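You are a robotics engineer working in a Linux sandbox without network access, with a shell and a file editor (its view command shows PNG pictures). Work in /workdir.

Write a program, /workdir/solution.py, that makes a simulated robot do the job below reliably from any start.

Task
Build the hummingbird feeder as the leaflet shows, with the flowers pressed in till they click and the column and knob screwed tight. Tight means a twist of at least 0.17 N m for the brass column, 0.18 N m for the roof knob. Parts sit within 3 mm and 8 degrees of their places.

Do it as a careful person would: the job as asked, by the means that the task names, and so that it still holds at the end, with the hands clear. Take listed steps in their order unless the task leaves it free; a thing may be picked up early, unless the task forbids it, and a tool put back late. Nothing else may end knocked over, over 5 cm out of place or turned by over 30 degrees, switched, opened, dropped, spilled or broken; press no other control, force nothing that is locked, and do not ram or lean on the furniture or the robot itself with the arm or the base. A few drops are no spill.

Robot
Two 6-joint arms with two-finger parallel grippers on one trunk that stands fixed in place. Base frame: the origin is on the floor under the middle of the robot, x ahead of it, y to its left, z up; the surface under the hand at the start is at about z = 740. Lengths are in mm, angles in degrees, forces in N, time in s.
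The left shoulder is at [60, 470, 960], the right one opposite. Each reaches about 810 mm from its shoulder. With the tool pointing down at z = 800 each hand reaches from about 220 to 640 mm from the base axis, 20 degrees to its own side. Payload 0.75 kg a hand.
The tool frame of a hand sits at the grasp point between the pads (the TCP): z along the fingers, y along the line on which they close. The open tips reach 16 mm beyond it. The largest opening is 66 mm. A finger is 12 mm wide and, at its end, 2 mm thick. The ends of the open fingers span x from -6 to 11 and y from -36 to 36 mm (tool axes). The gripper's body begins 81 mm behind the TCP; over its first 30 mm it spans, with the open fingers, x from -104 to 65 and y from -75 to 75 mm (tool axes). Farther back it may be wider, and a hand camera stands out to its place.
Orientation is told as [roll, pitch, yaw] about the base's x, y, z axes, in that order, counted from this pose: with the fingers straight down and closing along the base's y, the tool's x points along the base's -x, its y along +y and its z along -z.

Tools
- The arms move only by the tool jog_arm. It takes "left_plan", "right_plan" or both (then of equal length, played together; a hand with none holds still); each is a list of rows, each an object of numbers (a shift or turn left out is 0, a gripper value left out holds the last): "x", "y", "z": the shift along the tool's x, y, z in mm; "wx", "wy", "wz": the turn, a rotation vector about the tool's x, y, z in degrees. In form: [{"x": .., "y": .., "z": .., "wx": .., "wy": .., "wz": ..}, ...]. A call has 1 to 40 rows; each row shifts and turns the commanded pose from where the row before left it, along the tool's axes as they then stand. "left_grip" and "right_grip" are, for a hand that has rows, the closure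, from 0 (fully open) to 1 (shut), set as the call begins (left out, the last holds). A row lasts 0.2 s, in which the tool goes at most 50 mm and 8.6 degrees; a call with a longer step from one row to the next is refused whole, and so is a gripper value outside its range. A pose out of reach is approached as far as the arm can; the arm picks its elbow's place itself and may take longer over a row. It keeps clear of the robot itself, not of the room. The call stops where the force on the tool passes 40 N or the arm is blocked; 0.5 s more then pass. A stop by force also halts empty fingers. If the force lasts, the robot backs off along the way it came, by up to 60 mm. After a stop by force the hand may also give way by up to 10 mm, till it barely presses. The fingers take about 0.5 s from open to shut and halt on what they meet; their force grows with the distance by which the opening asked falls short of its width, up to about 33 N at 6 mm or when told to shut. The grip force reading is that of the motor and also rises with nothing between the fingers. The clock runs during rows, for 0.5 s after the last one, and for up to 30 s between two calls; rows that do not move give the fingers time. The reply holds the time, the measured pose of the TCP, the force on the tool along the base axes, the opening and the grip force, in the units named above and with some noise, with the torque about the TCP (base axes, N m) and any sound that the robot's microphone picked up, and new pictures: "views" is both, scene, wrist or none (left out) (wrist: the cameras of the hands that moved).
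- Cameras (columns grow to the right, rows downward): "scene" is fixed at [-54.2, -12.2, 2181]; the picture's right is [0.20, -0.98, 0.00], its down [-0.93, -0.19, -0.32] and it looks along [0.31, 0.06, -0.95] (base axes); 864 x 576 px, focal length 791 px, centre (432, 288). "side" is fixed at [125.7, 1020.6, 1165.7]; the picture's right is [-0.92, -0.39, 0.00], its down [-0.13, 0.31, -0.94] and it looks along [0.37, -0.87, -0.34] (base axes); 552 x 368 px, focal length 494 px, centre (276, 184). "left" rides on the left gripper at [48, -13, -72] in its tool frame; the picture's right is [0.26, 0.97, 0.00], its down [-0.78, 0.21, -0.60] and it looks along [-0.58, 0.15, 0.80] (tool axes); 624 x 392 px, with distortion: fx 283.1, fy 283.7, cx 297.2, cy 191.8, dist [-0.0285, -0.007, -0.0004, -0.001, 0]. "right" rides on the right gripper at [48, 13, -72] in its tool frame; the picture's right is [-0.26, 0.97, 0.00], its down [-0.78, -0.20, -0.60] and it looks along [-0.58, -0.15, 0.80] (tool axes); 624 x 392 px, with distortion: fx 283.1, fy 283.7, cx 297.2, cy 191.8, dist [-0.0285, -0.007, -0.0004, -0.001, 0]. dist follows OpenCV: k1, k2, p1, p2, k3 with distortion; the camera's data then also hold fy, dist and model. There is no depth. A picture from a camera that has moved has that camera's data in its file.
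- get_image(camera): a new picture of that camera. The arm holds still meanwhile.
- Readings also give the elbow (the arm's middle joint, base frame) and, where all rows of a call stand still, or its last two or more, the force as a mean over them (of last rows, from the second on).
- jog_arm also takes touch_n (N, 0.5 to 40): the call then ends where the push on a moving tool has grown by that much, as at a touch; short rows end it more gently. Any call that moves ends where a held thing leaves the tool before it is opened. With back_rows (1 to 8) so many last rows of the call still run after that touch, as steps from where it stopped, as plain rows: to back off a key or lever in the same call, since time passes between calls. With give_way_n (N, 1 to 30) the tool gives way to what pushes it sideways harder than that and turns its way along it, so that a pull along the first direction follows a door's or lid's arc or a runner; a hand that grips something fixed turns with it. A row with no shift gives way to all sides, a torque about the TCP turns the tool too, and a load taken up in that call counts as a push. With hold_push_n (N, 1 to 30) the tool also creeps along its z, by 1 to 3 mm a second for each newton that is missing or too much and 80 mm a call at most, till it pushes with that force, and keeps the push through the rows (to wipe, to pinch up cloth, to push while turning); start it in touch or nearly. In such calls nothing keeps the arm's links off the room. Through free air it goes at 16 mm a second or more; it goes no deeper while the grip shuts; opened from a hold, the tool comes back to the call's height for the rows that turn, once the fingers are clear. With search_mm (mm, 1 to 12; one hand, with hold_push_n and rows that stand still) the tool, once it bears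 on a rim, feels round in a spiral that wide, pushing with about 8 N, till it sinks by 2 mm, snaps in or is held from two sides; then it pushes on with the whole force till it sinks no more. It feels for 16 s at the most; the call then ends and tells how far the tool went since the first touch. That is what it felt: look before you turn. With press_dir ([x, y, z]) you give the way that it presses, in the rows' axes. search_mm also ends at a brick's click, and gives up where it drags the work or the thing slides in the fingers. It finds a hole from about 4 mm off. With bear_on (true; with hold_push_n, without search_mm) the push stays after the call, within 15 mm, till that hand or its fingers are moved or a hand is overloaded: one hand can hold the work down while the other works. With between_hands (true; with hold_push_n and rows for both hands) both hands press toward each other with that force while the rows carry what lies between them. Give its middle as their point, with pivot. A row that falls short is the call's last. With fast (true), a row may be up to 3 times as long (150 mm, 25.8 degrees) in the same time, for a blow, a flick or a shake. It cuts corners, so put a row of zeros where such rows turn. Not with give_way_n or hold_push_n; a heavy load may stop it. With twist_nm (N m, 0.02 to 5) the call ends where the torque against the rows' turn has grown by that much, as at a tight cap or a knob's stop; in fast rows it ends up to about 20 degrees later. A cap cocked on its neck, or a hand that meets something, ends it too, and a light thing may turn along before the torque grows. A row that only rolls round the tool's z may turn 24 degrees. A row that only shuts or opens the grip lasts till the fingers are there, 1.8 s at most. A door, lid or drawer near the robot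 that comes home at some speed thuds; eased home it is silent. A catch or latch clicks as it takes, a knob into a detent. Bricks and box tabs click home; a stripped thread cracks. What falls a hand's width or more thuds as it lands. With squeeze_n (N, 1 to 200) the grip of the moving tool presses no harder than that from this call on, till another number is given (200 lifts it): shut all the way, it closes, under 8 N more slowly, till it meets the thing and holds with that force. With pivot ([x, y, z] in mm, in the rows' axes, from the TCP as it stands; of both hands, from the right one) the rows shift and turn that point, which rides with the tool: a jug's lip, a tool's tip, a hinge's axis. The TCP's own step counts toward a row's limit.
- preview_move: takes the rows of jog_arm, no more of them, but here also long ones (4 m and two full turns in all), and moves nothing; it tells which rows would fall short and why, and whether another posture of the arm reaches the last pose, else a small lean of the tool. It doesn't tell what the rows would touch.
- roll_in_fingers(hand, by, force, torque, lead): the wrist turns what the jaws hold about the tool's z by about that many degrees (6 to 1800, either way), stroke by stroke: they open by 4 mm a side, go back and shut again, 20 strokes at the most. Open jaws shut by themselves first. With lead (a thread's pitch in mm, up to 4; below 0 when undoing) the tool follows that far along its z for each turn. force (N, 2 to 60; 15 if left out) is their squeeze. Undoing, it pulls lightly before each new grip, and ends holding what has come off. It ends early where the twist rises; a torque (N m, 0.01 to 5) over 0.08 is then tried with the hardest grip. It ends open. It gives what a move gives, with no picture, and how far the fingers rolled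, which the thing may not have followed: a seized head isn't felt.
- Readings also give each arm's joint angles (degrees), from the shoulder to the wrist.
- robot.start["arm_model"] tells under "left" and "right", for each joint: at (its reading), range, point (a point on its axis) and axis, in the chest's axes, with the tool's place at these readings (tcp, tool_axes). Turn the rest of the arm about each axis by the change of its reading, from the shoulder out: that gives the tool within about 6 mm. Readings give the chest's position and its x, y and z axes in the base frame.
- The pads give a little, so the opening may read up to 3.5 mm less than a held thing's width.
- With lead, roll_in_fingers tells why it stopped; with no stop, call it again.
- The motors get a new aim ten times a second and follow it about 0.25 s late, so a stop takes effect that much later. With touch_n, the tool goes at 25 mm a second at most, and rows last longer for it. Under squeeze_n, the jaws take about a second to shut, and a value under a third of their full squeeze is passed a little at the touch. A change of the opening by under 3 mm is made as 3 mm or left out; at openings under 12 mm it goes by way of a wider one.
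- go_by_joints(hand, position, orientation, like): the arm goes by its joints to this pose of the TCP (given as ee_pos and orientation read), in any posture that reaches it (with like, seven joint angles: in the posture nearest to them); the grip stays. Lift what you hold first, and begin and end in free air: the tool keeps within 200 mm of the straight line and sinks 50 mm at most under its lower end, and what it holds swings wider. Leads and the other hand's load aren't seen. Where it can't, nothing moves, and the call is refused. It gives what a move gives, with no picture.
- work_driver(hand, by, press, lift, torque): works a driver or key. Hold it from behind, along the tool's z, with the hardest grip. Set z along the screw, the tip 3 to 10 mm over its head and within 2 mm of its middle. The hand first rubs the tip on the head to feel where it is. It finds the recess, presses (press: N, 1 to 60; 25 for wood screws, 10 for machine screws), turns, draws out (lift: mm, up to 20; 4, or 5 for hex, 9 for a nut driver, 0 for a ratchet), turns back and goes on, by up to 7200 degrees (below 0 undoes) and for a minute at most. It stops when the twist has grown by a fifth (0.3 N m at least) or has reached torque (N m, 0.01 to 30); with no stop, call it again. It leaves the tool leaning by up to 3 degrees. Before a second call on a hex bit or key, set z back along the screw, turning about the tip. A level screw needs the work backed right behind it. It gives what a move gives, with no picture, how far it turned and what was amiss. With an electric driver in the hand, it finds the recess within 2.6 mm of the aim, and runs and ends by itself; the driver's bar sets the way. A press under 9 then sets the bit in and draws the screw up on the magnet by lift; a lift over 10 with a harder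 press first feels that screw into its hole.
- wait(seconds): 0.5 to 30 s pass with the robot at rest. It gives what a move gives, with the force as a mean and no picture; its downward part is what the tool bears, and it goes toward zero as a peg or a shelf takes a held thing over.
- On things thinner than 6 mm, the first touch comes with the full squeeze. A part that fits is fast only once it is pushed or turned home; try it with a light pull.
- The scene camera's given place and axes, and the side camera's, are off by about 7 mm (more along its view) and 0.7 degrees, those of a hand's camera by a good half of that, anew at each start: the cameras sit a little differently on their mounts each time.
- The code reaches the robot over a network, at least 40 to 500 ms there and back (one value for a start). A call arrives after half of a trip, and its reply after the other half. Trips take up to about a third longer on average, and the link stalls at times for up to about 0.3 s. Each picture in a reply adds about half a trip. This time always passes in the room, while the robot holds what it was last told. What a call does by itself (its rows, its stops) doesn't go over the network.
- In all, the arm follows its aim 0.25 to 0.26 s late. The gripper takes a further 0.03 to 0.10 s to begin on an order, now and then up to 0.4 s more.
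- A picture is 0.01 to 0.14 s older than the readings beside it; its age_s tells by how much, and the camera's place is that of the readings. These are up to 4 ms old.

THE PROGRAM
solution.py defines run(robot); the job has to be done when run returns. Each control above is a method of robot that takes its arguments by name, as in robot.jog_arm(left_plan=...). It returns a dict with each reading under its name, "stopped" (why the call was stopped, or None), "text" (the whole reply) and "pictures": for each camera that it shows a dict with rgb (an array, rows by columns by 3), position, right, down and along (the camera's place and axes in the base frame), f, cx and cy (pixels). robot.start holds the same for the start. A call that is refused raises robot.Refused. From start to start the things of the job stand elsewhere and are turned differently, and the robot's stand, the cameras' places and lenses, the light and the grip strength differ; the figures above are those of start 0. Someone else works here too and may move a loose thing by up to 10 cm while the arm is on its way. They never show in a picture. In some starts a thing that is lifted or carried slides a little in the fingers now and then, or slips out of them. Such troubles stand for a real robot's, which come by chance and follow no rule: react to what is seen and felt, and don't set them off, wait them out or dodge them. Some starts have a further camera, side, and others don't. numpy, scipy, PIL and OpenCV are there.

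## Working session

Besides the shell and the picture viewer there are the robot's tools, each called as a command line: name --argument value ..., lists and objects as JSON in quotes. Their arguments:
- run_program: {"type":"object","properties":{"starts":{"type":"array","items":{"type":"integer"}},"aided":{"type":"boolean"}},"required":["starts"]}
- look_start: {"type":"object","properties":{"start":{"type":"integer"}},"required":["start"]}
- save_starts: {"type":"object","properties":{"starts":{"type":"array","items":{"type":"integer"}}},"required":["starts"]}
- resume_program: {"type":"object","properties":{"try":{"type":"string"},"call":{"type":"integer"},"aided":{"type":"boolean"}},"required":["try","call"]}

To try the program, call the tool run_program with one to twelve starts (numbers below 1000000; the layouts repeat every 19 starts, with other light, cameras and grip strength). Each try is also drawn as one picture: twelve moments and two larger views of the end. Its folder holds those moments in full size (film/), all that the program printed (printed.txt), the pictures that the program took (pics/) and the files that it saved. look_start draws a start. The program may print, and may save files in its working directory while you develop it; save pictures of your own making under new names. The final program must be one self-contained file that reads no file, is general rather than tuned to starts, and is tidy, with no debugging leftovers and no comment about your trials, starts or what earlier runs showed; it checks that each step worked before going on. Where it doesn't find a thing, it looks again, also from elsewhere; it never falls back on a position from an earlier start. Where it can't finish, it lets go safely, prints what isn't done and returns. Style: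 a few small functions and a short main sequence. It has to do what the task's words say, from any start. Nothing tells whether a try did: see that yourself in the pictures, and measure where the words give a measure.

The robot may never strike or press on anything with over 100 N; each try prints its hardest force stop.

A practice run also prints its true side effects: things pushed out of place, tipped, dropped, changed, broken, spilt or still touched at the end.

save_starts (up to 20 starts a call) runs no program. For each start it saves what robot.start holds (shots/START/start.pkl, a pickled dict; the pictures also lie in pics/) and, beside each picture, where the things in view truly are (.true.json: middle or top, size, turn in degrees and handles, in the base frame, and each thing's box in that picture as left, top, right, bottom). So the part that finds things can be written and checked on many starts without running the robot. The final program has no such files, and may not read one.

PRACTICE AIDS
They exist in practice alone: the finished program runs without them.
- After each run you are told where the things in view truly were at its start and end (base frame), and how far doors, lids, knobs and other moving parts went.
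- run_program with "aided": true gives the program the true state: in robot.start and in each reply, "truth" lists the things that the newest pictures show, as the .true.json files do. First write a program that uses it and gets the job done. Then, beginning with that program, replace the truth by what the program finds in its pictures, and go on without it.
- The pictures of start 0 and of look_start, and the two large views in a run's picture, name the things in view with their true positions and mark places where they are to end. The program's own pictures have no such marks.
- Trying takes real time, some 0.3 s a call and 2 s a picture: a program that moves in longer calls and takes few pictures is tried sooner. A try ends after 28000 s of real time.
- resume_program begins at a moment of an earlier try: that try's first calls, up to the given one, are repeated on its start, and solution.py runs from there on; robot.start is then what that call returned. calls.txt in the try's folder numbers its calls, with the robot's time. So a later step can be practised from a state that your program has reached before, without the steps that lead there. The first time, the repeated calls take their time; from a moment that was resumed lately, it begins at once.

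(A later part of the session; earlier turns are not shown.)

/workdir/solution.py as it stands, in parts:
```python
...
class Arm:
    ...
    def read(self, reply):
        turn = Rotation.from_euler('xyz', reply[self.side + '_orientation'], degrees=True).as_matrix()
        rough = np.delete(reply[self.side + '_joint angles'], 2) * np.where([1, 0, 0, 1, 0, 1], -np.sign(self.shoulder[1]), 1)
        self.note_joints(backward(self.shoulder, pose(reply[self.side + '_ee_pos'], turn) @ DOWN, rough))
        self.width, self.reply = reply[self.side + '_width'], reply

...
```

View /workdir/v/m.png

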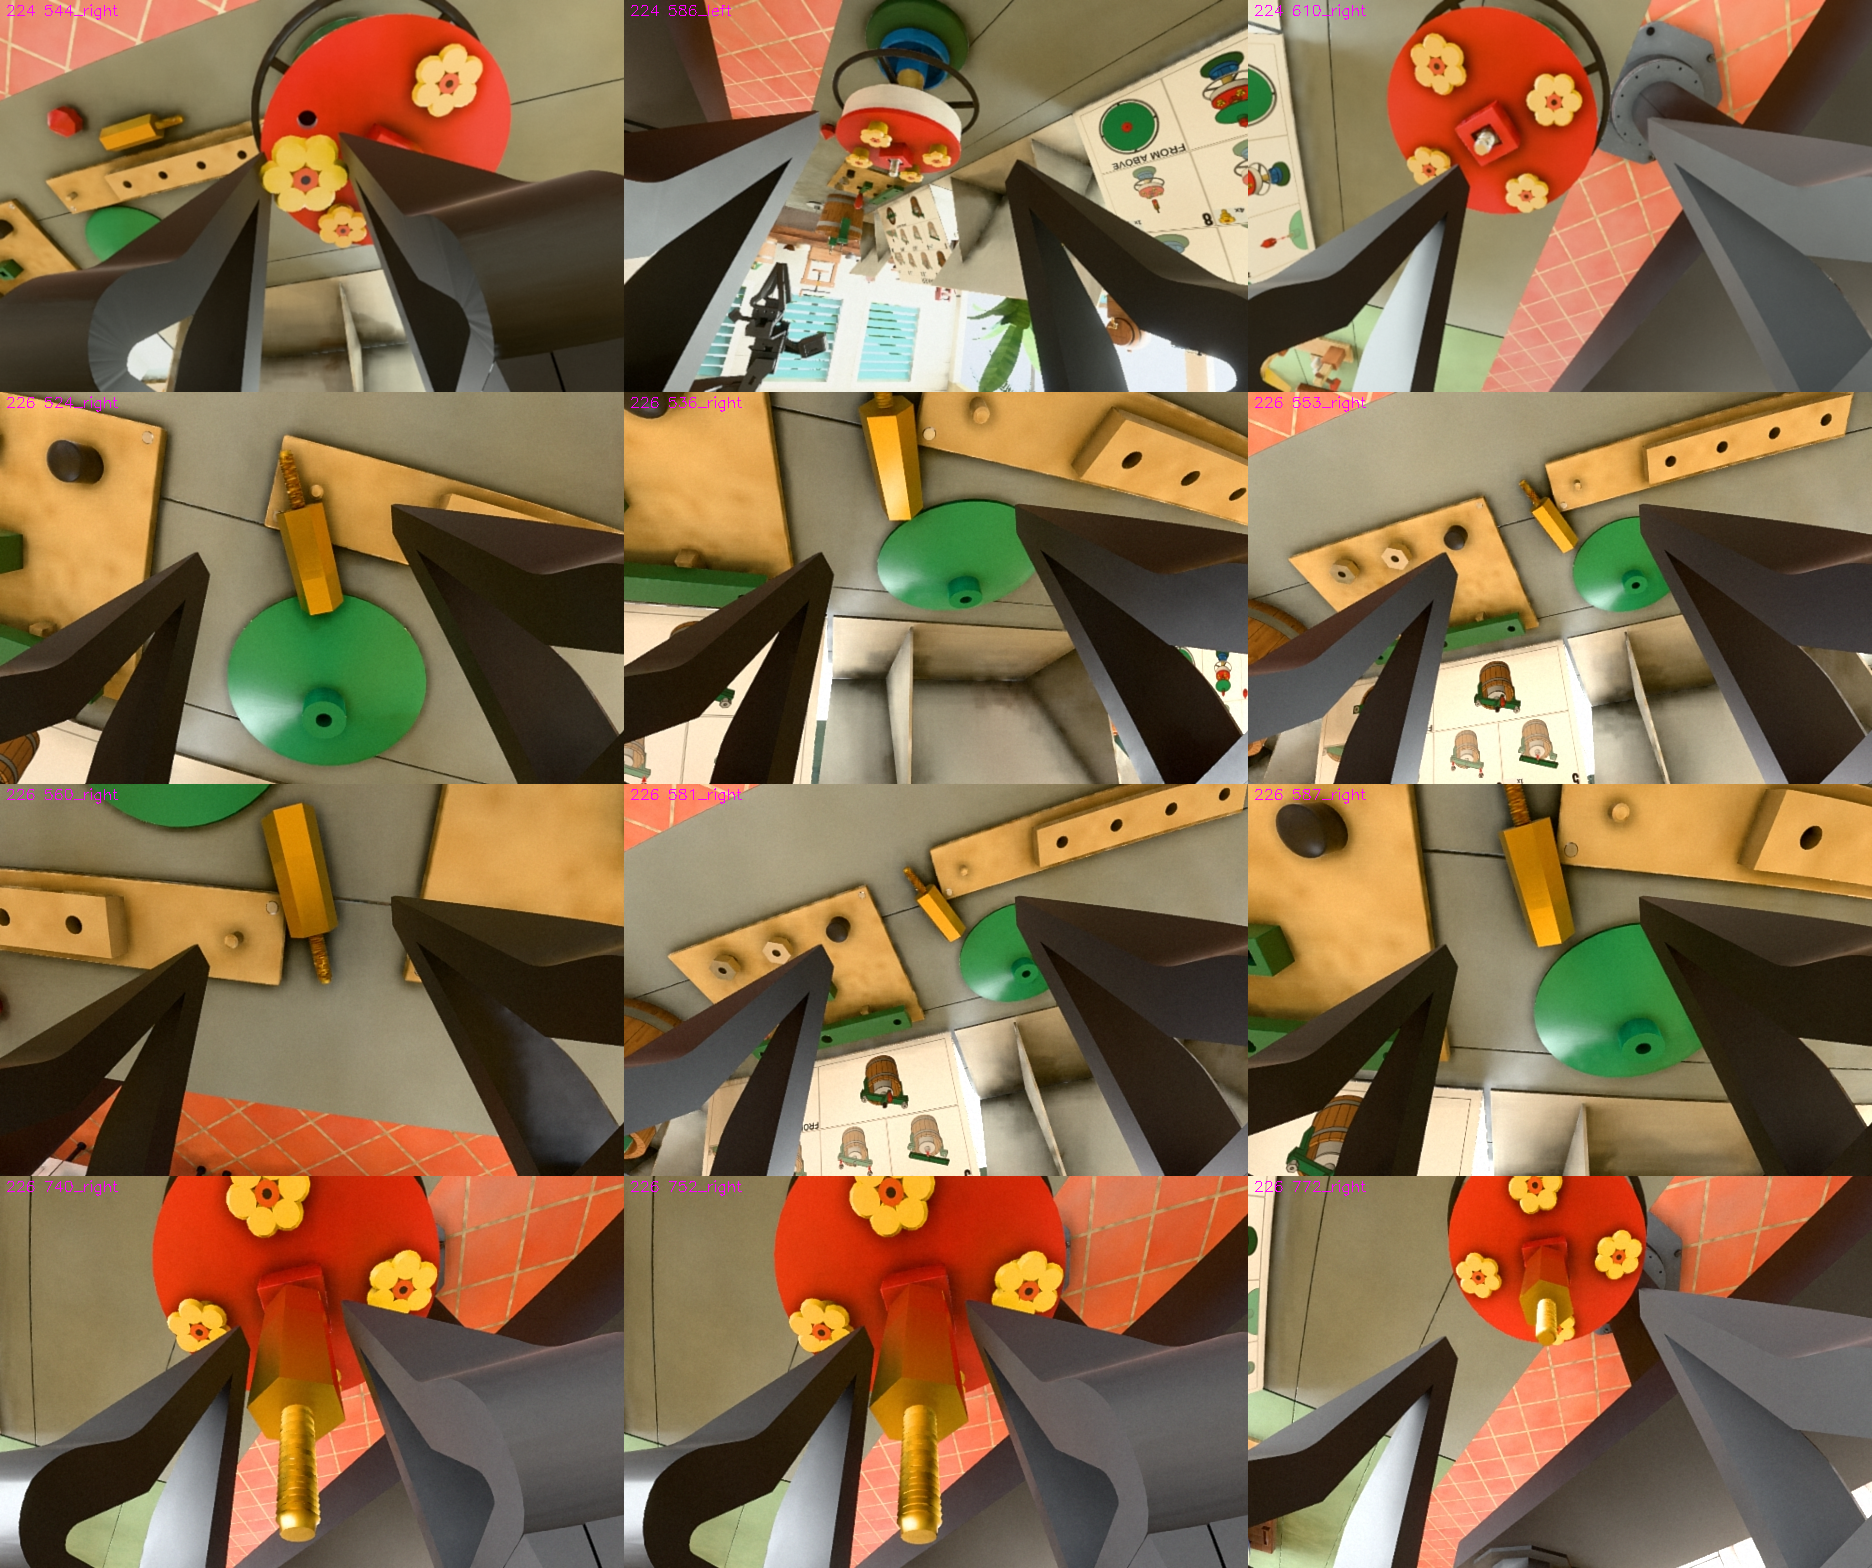

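```bash
cd /workdir && awk '$2>=995 && $2<=1030' runs/058_start226/calls.txt; echo; awk '$2>=1084 && $2<=1116' runs/058_start226/calls.txt | tr '\n' ';'; echo; grep -n "class Arm" solution.py; sed -n "$(grep -n 'class Arm' solution.py | cut -d: -f1),+235p" solution.py
```

```text
511 1000.5 s jog_arm
512 1000.6 s get_image
513 1001.6 s jog_arm
514 1003.0 s jog_arm
515 1004.1 s jog_arm
516 1006.0 s jog_arm
517 1006.8 s jog_arm
518 1008.2 s jog_arm
519 1009.2 s jog_arm
520 1011.3 s jog_arm
521 1020.0 s jog_arm
522 1024.0 s jog_arm
523 1024.1 s get_image
524 1028.9 s jog_arm
525 1029.0 s get_image

537 1084.6 s jog_arm;538 1084.7 s get_image;539 1086.2 s jog_arm;540 1087.4 s jog_arm;541 1088.7 s jog_arm;542 1089.9 s jog_arm;543 1095.5 s jog_arm;544 1096.9 s jog_arm;545 1097.9 s jog_arm;546 1102.2 s jog_arm;547 1102.3 s get_image;548 1103.4 s jog_arm;549 1104.2 s jog_arm;550 1105.6 s jog_arm;551 1106.7 s jog_arm;552 1107.7 s jog_arm;553 1109.1 s jog_arm;554 1110.2 s jog_arm;555 1114.2 s jog_arm;556 1114.3 s get_image;557 1115.3 s jog_arm;
514:class Arm:
class Arm:
    """One arm: where it truly is, and commands that allow for its joints' friction."""

    def __init__(self, robot, side):
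        self.robot, self.side, self.other = robot, side, None
        self.shoulder = np.array([60, 470 if side == 'left' else -470, 960.])
        self.errors = np.zeros(15)  # of the six joints, the camera's mount and the shoulder's place
        self.balance = np.ones(3)  # of the camera's colours
        self.q = self.aim = np.array([0, 0, 90, 0, 90, 0.])
        self.slack = np.zeros(6)
        self.read(robot.start)
        self.forget_aim()
        self.stated_mount = inv(forward(self.shoulder, self.q)) @ camera_pose(robot.start['pictures'][side])
        self.load = self.hold = None  # the part in the hand and its pose in the tool's frame
        self.clicks = 0  # how many more parts were heard to snap in than to pop out

    def tool(self, q=None):
        return forward(self.shoulder + self.errors[12:], (self.q if q is None else q) + self.errors[:6])

    def mount(self):
        return self.stated_mount @ untwist(self.errors[6:12])

    def solve(self, T, near=None):
        return backward(self.shoulder + self.errors[12:], T, self.q if near is None else near) - self.errors[:6]

    def reach_left(self, T):
        return STRETCH - norm(T[:3, 3] - HAND * T[:3, 2] - self.shoulder - self.errors[12:])

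    def friction(self, q):
        """How far each joint trails its command."""
        return np.array([.2, max(.4, .003 * (norm(forward(0 * UP, q)[:2, 3]) - 120)), .3, .2, .25, .25])

    def read(self, reply):
        turn = Rotation.from_euler('xyz', reply[self.side + '_orientation'], degrees=True).as_matrix()
        rough = np.delete(reply[self.side + '_joint angles'], 2) * np.where([1, 0, 0, 1, 0, 1], -np.sign(self.shoulder[1]), 1)
        self.note_joints(backward(self.shoulder, pose(reply[self.side + '_ee_pos'], turn) @ DOWN, rough))
        self.width, self.reply = reply[self.side + '_width'], reply

    def note_joints(self, q):
        self.slack, self.q = np.clip(self.slack - (q - self.q), -self.friction(q), self.friction(q)), q

    def call(self, control, **options):
        try:
            reply = getattr(self.robot, control)(**options)
        except self.robot.Refused as refusal:
            self.forget_aim()
            raise Trouble(f'the robot refused: {refusal}')
        if self.side + '_ee_pos' in reply:
            self.read(reply)
            self.other.read(reply)
        self.clicks += sum(-1 if sound == 'pop' else 1 for sound in re.findall(r'\b(snap|click|pop)\b', reply['text']))
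        return reply

    def forget_aim(self):
        """To be called when the robot has set the command to where the hand is."""
        self.aim, self.slack = self.q, np.zeros(6)

    def rows_to(self, aim):
        """The rows that take the command to these joint angles."""
        A, B = forward(self.shoulder, self.aim), forward(self.shoulder, aim)
        x = twist(inv(A) @ B)
        n = 1 + int(max(norm(x[:3]) / 45, norm(x[3:]) / 8))
        stops = [untwist(x * k / n) for k in range(n + 1)]
        self.aim, self.slack = aim, self.slack + aim - self.aim
        return [dict(zip(('x', 'y', 'z', 'wx', 'wy', 'wz'), twist(inv(C) @ D).tolist())) for C, D in zip(stops, stops[1:])]

    def sag(self):
        """By how much the command leads the joints, other than for friction or for a hard push."""
        force = np.array(self.force())
        return self.aim - self.q - self.slack + self.yielding(force * (1 - 12 / max(12, norm(force))))

    def follow(self, goals, gain=1.0, **options):
        """Takes the joints through these angles, each command leading its goal by the friction."""
        rows, last, lead, sag = [], self.q, self.slack, self.sag()
        for goal in goals:
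            way = goal - last
            needed = .8 * self.friction(goal) * np.tanh(way / FINE)
            lead = np.where((np.abs(way) > FINE) & (lead * np.sign(way) > np.abs(needed)), lead, needed)
            rows += self.rows_to(last + gain * way + sag + lead)
            last = goal
        driven = np.ptp([self.q, *goals], axis=0) > 2 * FINE
        self.jog(rows, **options)
        if self.aim is not self.q:  # a joint that went farther than meant has taken up its slack all the same
            self.slack = self.slack + (lead - self.slack) * (driven & ((lead - self.slack) * lead > 0)) * [.5, 1, .5, .5, .5, .5]

    def push(self, shift=(0, 0, 0), turn=(0, 0, 0), step=10.0, **options):
        """Shifts and turns the command in the base's axes, however the hand follows."""
        A = self.tool(self.aim)
        B = pose(A[:3, 3] + shift, turn) @ pose(turn=A[:3, :3])
        return self.jog([row for T in between(A, B, step) for row in self.rows_to(self.solve(T, self.aim))], **options)

    def yielding(self, force):
        """By how much the joints' command has to lead for the tip to exert a force."""
        travel = np.array([self.tip(self.tool(self.q + np.degrees(e) / 1000)) for e in np.eye(6)]) - self.tip(self.tool())
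        return travel @ force / STIFFNESS

    def steer(self, aim):
        """Eases the command over to these joint angles."""
        self.jog([row for step in np.linspace(self.aim, aim, 4)[1:] for row in self.rows_to(step)])

    def press(self, force):
        """Presses straight down by so many newtons more, giving way to a hard push from the side."""
        side = np.array(self.force()[:2])
        self.steer(self.aim + self.yielding(np.r_[.4 * side * (1 - 9 / max(9, norm(side))), -force]))

    def ease(self, lead, slack):
        """Ends a press, going back to the command's earlier lead. It goes in steps, as the robot may have given way by itself."""
        goal = self.q + lead + self.yielding(-2 * UP)
        for aim in np.linspace(self.aim, goal, 2 + int(np.abs(goal - self.aim)[:3].max() / .9))[1:]:
            self.steer(aim)
            if self.force()[2] < 3:
                break
        self.slack = slack

    def roll(self, angle, **options):
        """Turns the last joint alone, clockwise as the hand sees it."""
        n = 1 + int(abs(angle) / (12 if options else 22))
        self.aim = self.aim + np.eye(6)[5] * angle
        self.jog([{'wz': float(angle / n)}] * n, **options)

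    def force(self):
        return self.reply[self.side + '_wrist_force']

    def squeezing(self):
        return self.reply[self.side + '_finger_force'] > 7

    def twist(self):
        """The torque that resists such a turn."""
        return -forward(self.shoulder, self.q)[:3, 2] @ self.reply[self.side + '_moment']

    def jog(self, rows, opening=None, **options):
        """Plays rows."""
        if opening is not None:
            options[self.side + '_grip'] = float(np.clip(1 - opening / OPEN, 0, 1))
        for k in range(0, len(rows), 40):
            reply = self.call('jog_arm', **{self.side + '_plan': rows[k:k + 40]}, **options)
            if reply['stopped'] or 'short' in reply['text'] or 'hold_push_n' in options:
                self.forget_aim()
            if reply['stopped'] and not {'twist_nm', 'touch_n'} & set(options):
                raise Trouble(f"the {self.side} hand was stopped: {reply['stopped']}")

    def move(self, T, step=30.0, **options):
        """Goes straight to a pose of the tool."""
        goals = [self.q]
        for P in between(self.tool(), T, step):
            goals.append(self.solve(P, goals[-1]))
        self.follow(goals[1:], **options)

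    def tip(self, T):
        """Where the load's origin, or else the middle of the pads, is with the tool at T."""
        return (T @ (self.hold if self.load else PAD))[:3, 3]

    def miss(self, T):
        """The shift of the tip and the turn, in the base's axes, by which the tool is off a pose."""
        now = self.tool()
        return np.r_[self.tip(now) - self.tip(T), twist(now @ inv(T))[3:]]

    def settle(self, T, across=.8, height=2.0, tries=6):
        """Corrects until the tip is this near to its place, or until something is in the way; returns the miss."""
        lag = lambda: self.tool(self.aim - self.slack)[:3, 3] - self.tool()[:3, 3]
        start = lag()
        for _ in range(tries):
            miss = self.miss(T)
            near = norm(miss[:2]) < across and abs(miss[2]) < height and norm(miss[3:]) < across + .3
            landed = miss[2] > height and self.force()[2] > 9
            if near or landed or norm(lag() - start) > 15 and norm(miss[:3]) > 2:
                break
            self.follow([self.solve(T)], gain=.75)
        return self.miss(T)[:3]

    def grip(self, opening, squeeze=200):
        self.jog([{}], opening=opening, squeeze_n=squeeze)

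    def look(self):
        view = View(self, self.call('get_image', camera=self.side)['pictures'][self.side])
        view.other_hand = finger_lumps(self.other.width) + [Lump(BODY)], self.other.tool()
        self.note_joints(view.q)
        return view

    def points(self, q, whole=True):
        """Points all over the forearm and the hand, in the base frame; the whole includes the fingers and the load."""
        T = self.tool(q)
        elbow = self.shoulder + apply(spin('z', q[0]) @ spin('y', q[1]), ELBOW)
        points = [apply(T, BODY), line(elbow, apply(T, -HAND * UP), 8)[:, :3] - 25 * UP]
        if whole:
            points += [apply(T, fingers(self.width))]
            points += [apply(T @ self.hold, self.load.kind.skin)] if self.load else []
        return np.concatenate(points)


# ---------------------------------------------------------------- the parts

class Kind:
    """A sort of part: its shape (origin in the middle of the underside), symmetry, colour, the height and width at
    which it is gripped, the tilts at which it can lie, and the turns that bring a pair of its faces across y."""

    def __init__(self, name, solids, sides, colour, grip, width, tilts=(0,), faces=None):
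        self.name, self.solids, self.sides, self.colour = name, solids, sides, np.array(colour, float)
        self.grip, self.width, self.tilts = grip, width, tilts
        self.faces = faces or np.arange(0, 360, 360 / (sides or 24))
        self.lying = next((tilt for tilt in tilts if tilt), 0)
        self.skin, self.core = np.concatenate([solid.skin for solid in solids]), np.concatenate([solid.core for solid in solids])
        self.height, self.radius = self.skin[:, 2].max(), norm(self.skin[:, :2], axis=1).max()
        self.small = self.radius < 20
        self.sheens = (0, 25, 55) if colour[0] > 170 else (0,)  # the white that the bright, glossy parts may reflect

    def with_flowers(self, ports):
        solids = [solid for at in ports for solid in (Solid(8, 5, 8, 17, '', at=at), Solid(14, 17, 14, 20, '', at=at))]
        return Kind(self.name, self.solids + solids, self.sides, self.colour, self.grip, self.width)

    def resting(self, tilt, yaw):
        """A pose on the table, with the middle of the part over the origin."""
        T = spin('z', yaw) @ spin('y', tilt) @ lift(-self.height / 2)
        return lift(TABLE - apply(T, self.skin)[:, 2].min()) @ T


def hub(bottom, top):
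    return Solid(13, bottom, 13, top, 'tw', 4, hole=Solid(6.6, -1, 6.6, top, 't', 4))


def cup(radius, bottom, top):
    return Solid(radius, bottom, radius, top, 'bt', hole=Solid(radius - 3.2, 4.5, radius - 3.2, top, 't'))


def petal(at):
    solid = Solid(5.4, 24, 4.3, 26.6, 'bt', at=at)
    solid.fixed = solid.fixed[(solid.fixed[:, :2] - at) @ at > 0]
    return solid


PORTS = [(43, 0), (0, 43), (-43, 0), (0, -43)]
SPOKES = [Placed(Solid(2.5, 13, 2.5, 72, 'w', 4), lift(2.3) @ spin('z', angle) @ spin('y', 90)) for angle in (0, 90, 180, 270)]
POST, STUD = 152, 169.5
FOOT = Kind('foot', [Solid(59.6, 0, 59.6, 11.5, 'bt'), Solid(6, 11.5, 6, POST, 'tw', 4), Solid(3.6, POST, 3.6, STUD, 'tw')], 4, (58, 82, 29), 102, 12)
MOAT = Kind('ant moat', [Solid(35, 0, 35, 3.8, ''), cup(40, 3.8, 18), hub(4, 34)], 4, (14, 45, 58), 28, 26)
SPACER = Kind('spacer', [Solid(15, 0, 15, 34, hole=Solid(8.8, -1, 8.8, 34, 't'))], 0, (150, 110, 40), 26, 30, (0, 90))
```

```bash
cd /workdir && cmp solution.py final_056.py && cmp solution.py runs/058_start231/solution.py && echo same; sed -n 1,30p solution.py; grep -n -i "open(\|pickle\|truth\|DEV\|debug\|start [0-9]\|trial\|imwrite\|np.load\|np.save" solution.py; python - <<'E'
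import re,glob
for f in sorted(glob.glob('runs/05[678]_start*/printed.txt')):
    t=open(f).read()
    print(f.split('/')[1], re.findall(r'to (0\.\d+) N m',t), 'built' if 'The feeder is built.' in t else 'NOT', [l[9:75] for l in t.splitlines() if l.startswith('Trouble')])
E
```

```text
same
"""Builds the hummingbird feeder with two arms. Lengths are in mm, angles in degrees, poses are 4 x 4 matrices."""
import contextlib
import copy
import functools
import itertools
import operator
import re

import cv2
import numpy as np
from numpy.linalg import inv, norm
from scipy.ndimage import maximum_filter
from scipy.sparse import coo_matrix
from scipy.sparse.csgraph import connected_components
from scipy.spatial import ConvexHull, cKDTree
from scipy.spatial.transform import Rotation

TABLE = 740.0
UP = np.array([0, 0, 1.0])
HERE = np.eye(4)
DOWN = np.diag([-1.0, 1, -1, 1])
first = operator.itemgetter(0)


class Trouble(Exception):
    """A step did not work."""


class NoWay(Trouble):
    """A move was not begun."""
056_start208 ['0.38', '0.37'] built []
056_start209 ['0.37', '0.37'] built []
056_start210 ['0.37', '0.36'] built ['the perch ring is not where it was']
056_start211 ['0.37', '0.38'] built []
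056_start212 ['0.37', '0.37'] built ['something keeps the fingers from the knob']
056_start213 ['0.37', '0.37'] built ['the ant moat is not where it was']
056_start214 ['0.39', '0.37'] built []
056_start215 ['0.38', '0.39'] built ['the flower is not in the fingers', 'the flower is not where it was']
057_start216 ['0.38', '0.36'] built []
057_start217 ['0.41', '0.37'] built ['the feeder is not where it was']
057_start218 ['0.40', '0.39'] built ['the ant moat is not where it was', 'the left hand was stopped: stopped in row 2 (left hand): the force']
057_start219 ['0.40', '0.37'] built []
057_start220 ['0.39', '0.37'] built ['the column does not sit at its place']
057_start221 ['0.39', '0.37'] built []
057_start222 ['0.36', '0.40'] built ['the cover is not in the fingers']
057_start223 ['0.37', '0.40'] built ['the left hand was stopped: stopped in row 4 (left hand): the held ']
058_start224 ['0.42', '0.38'] built ['the right hand was stopped: stopped in row 3 (right hand): the for']
058_start225 ['0.44', '0.40'] built ['the column is not where it was']
058_start226 ['0.38', '0.40'] built ['the column is not where it was', 'the right hand was stopped: stopped in row 3 (right hand): the for', 'the right hand was stopped: stopped in row 1 (right hand): the hel']
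058_start227 ['0.37', '0.39'] built ['the spacer is not in the fingers']
058_start228 ['0.38', '0.39'] built []
058_start229 ['0.40', '0.36'] built ['the flower is not in the fingers']
058_start230 ['0.41', '0.39'] built []
058_start231 ['0.40', '0.36'] built ['the feeder is not where it was']
```

View /workdir/runs/058_start226/film.png

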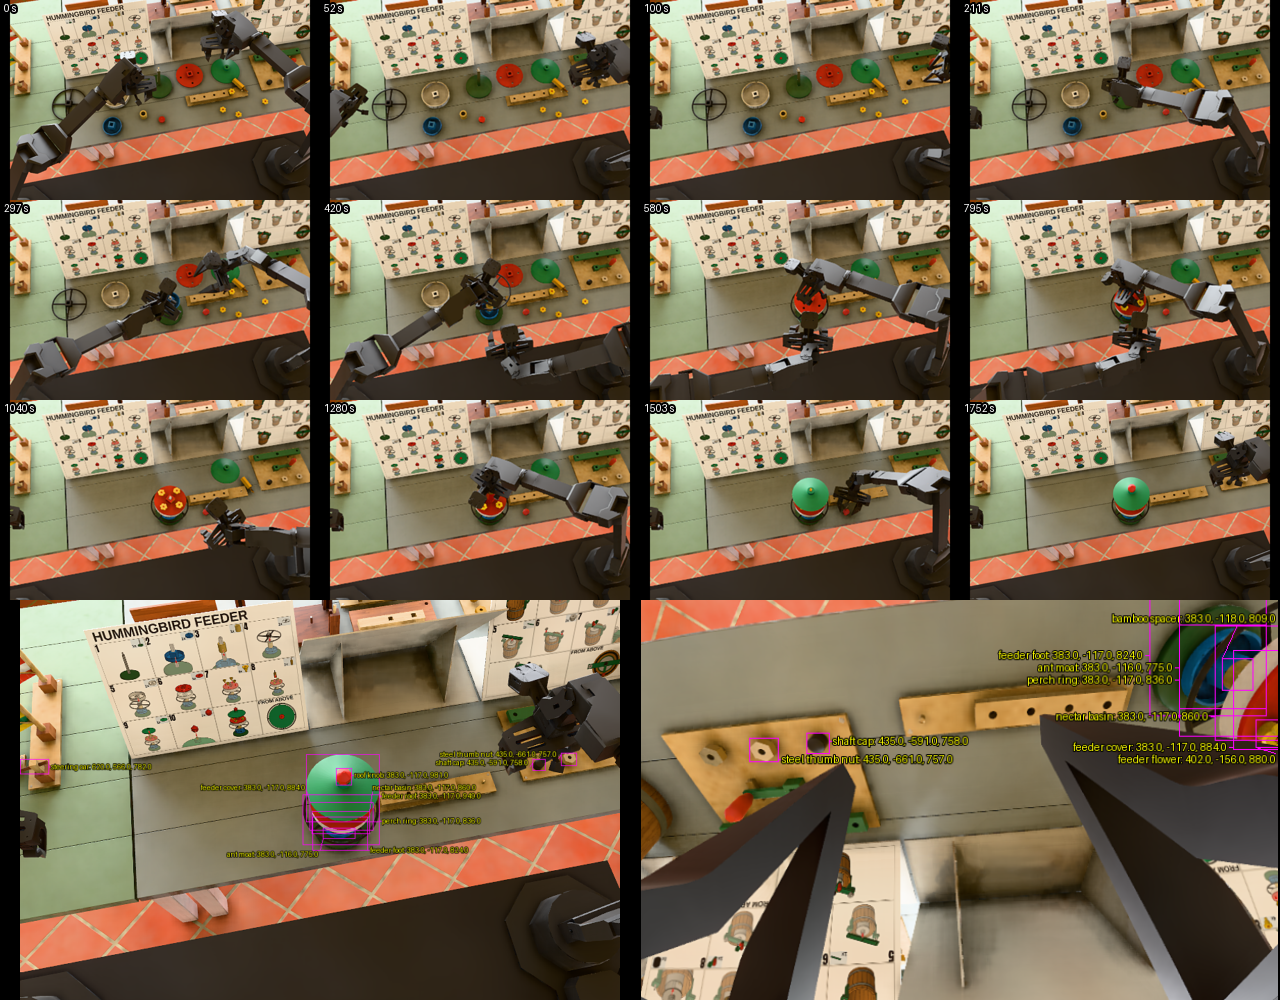

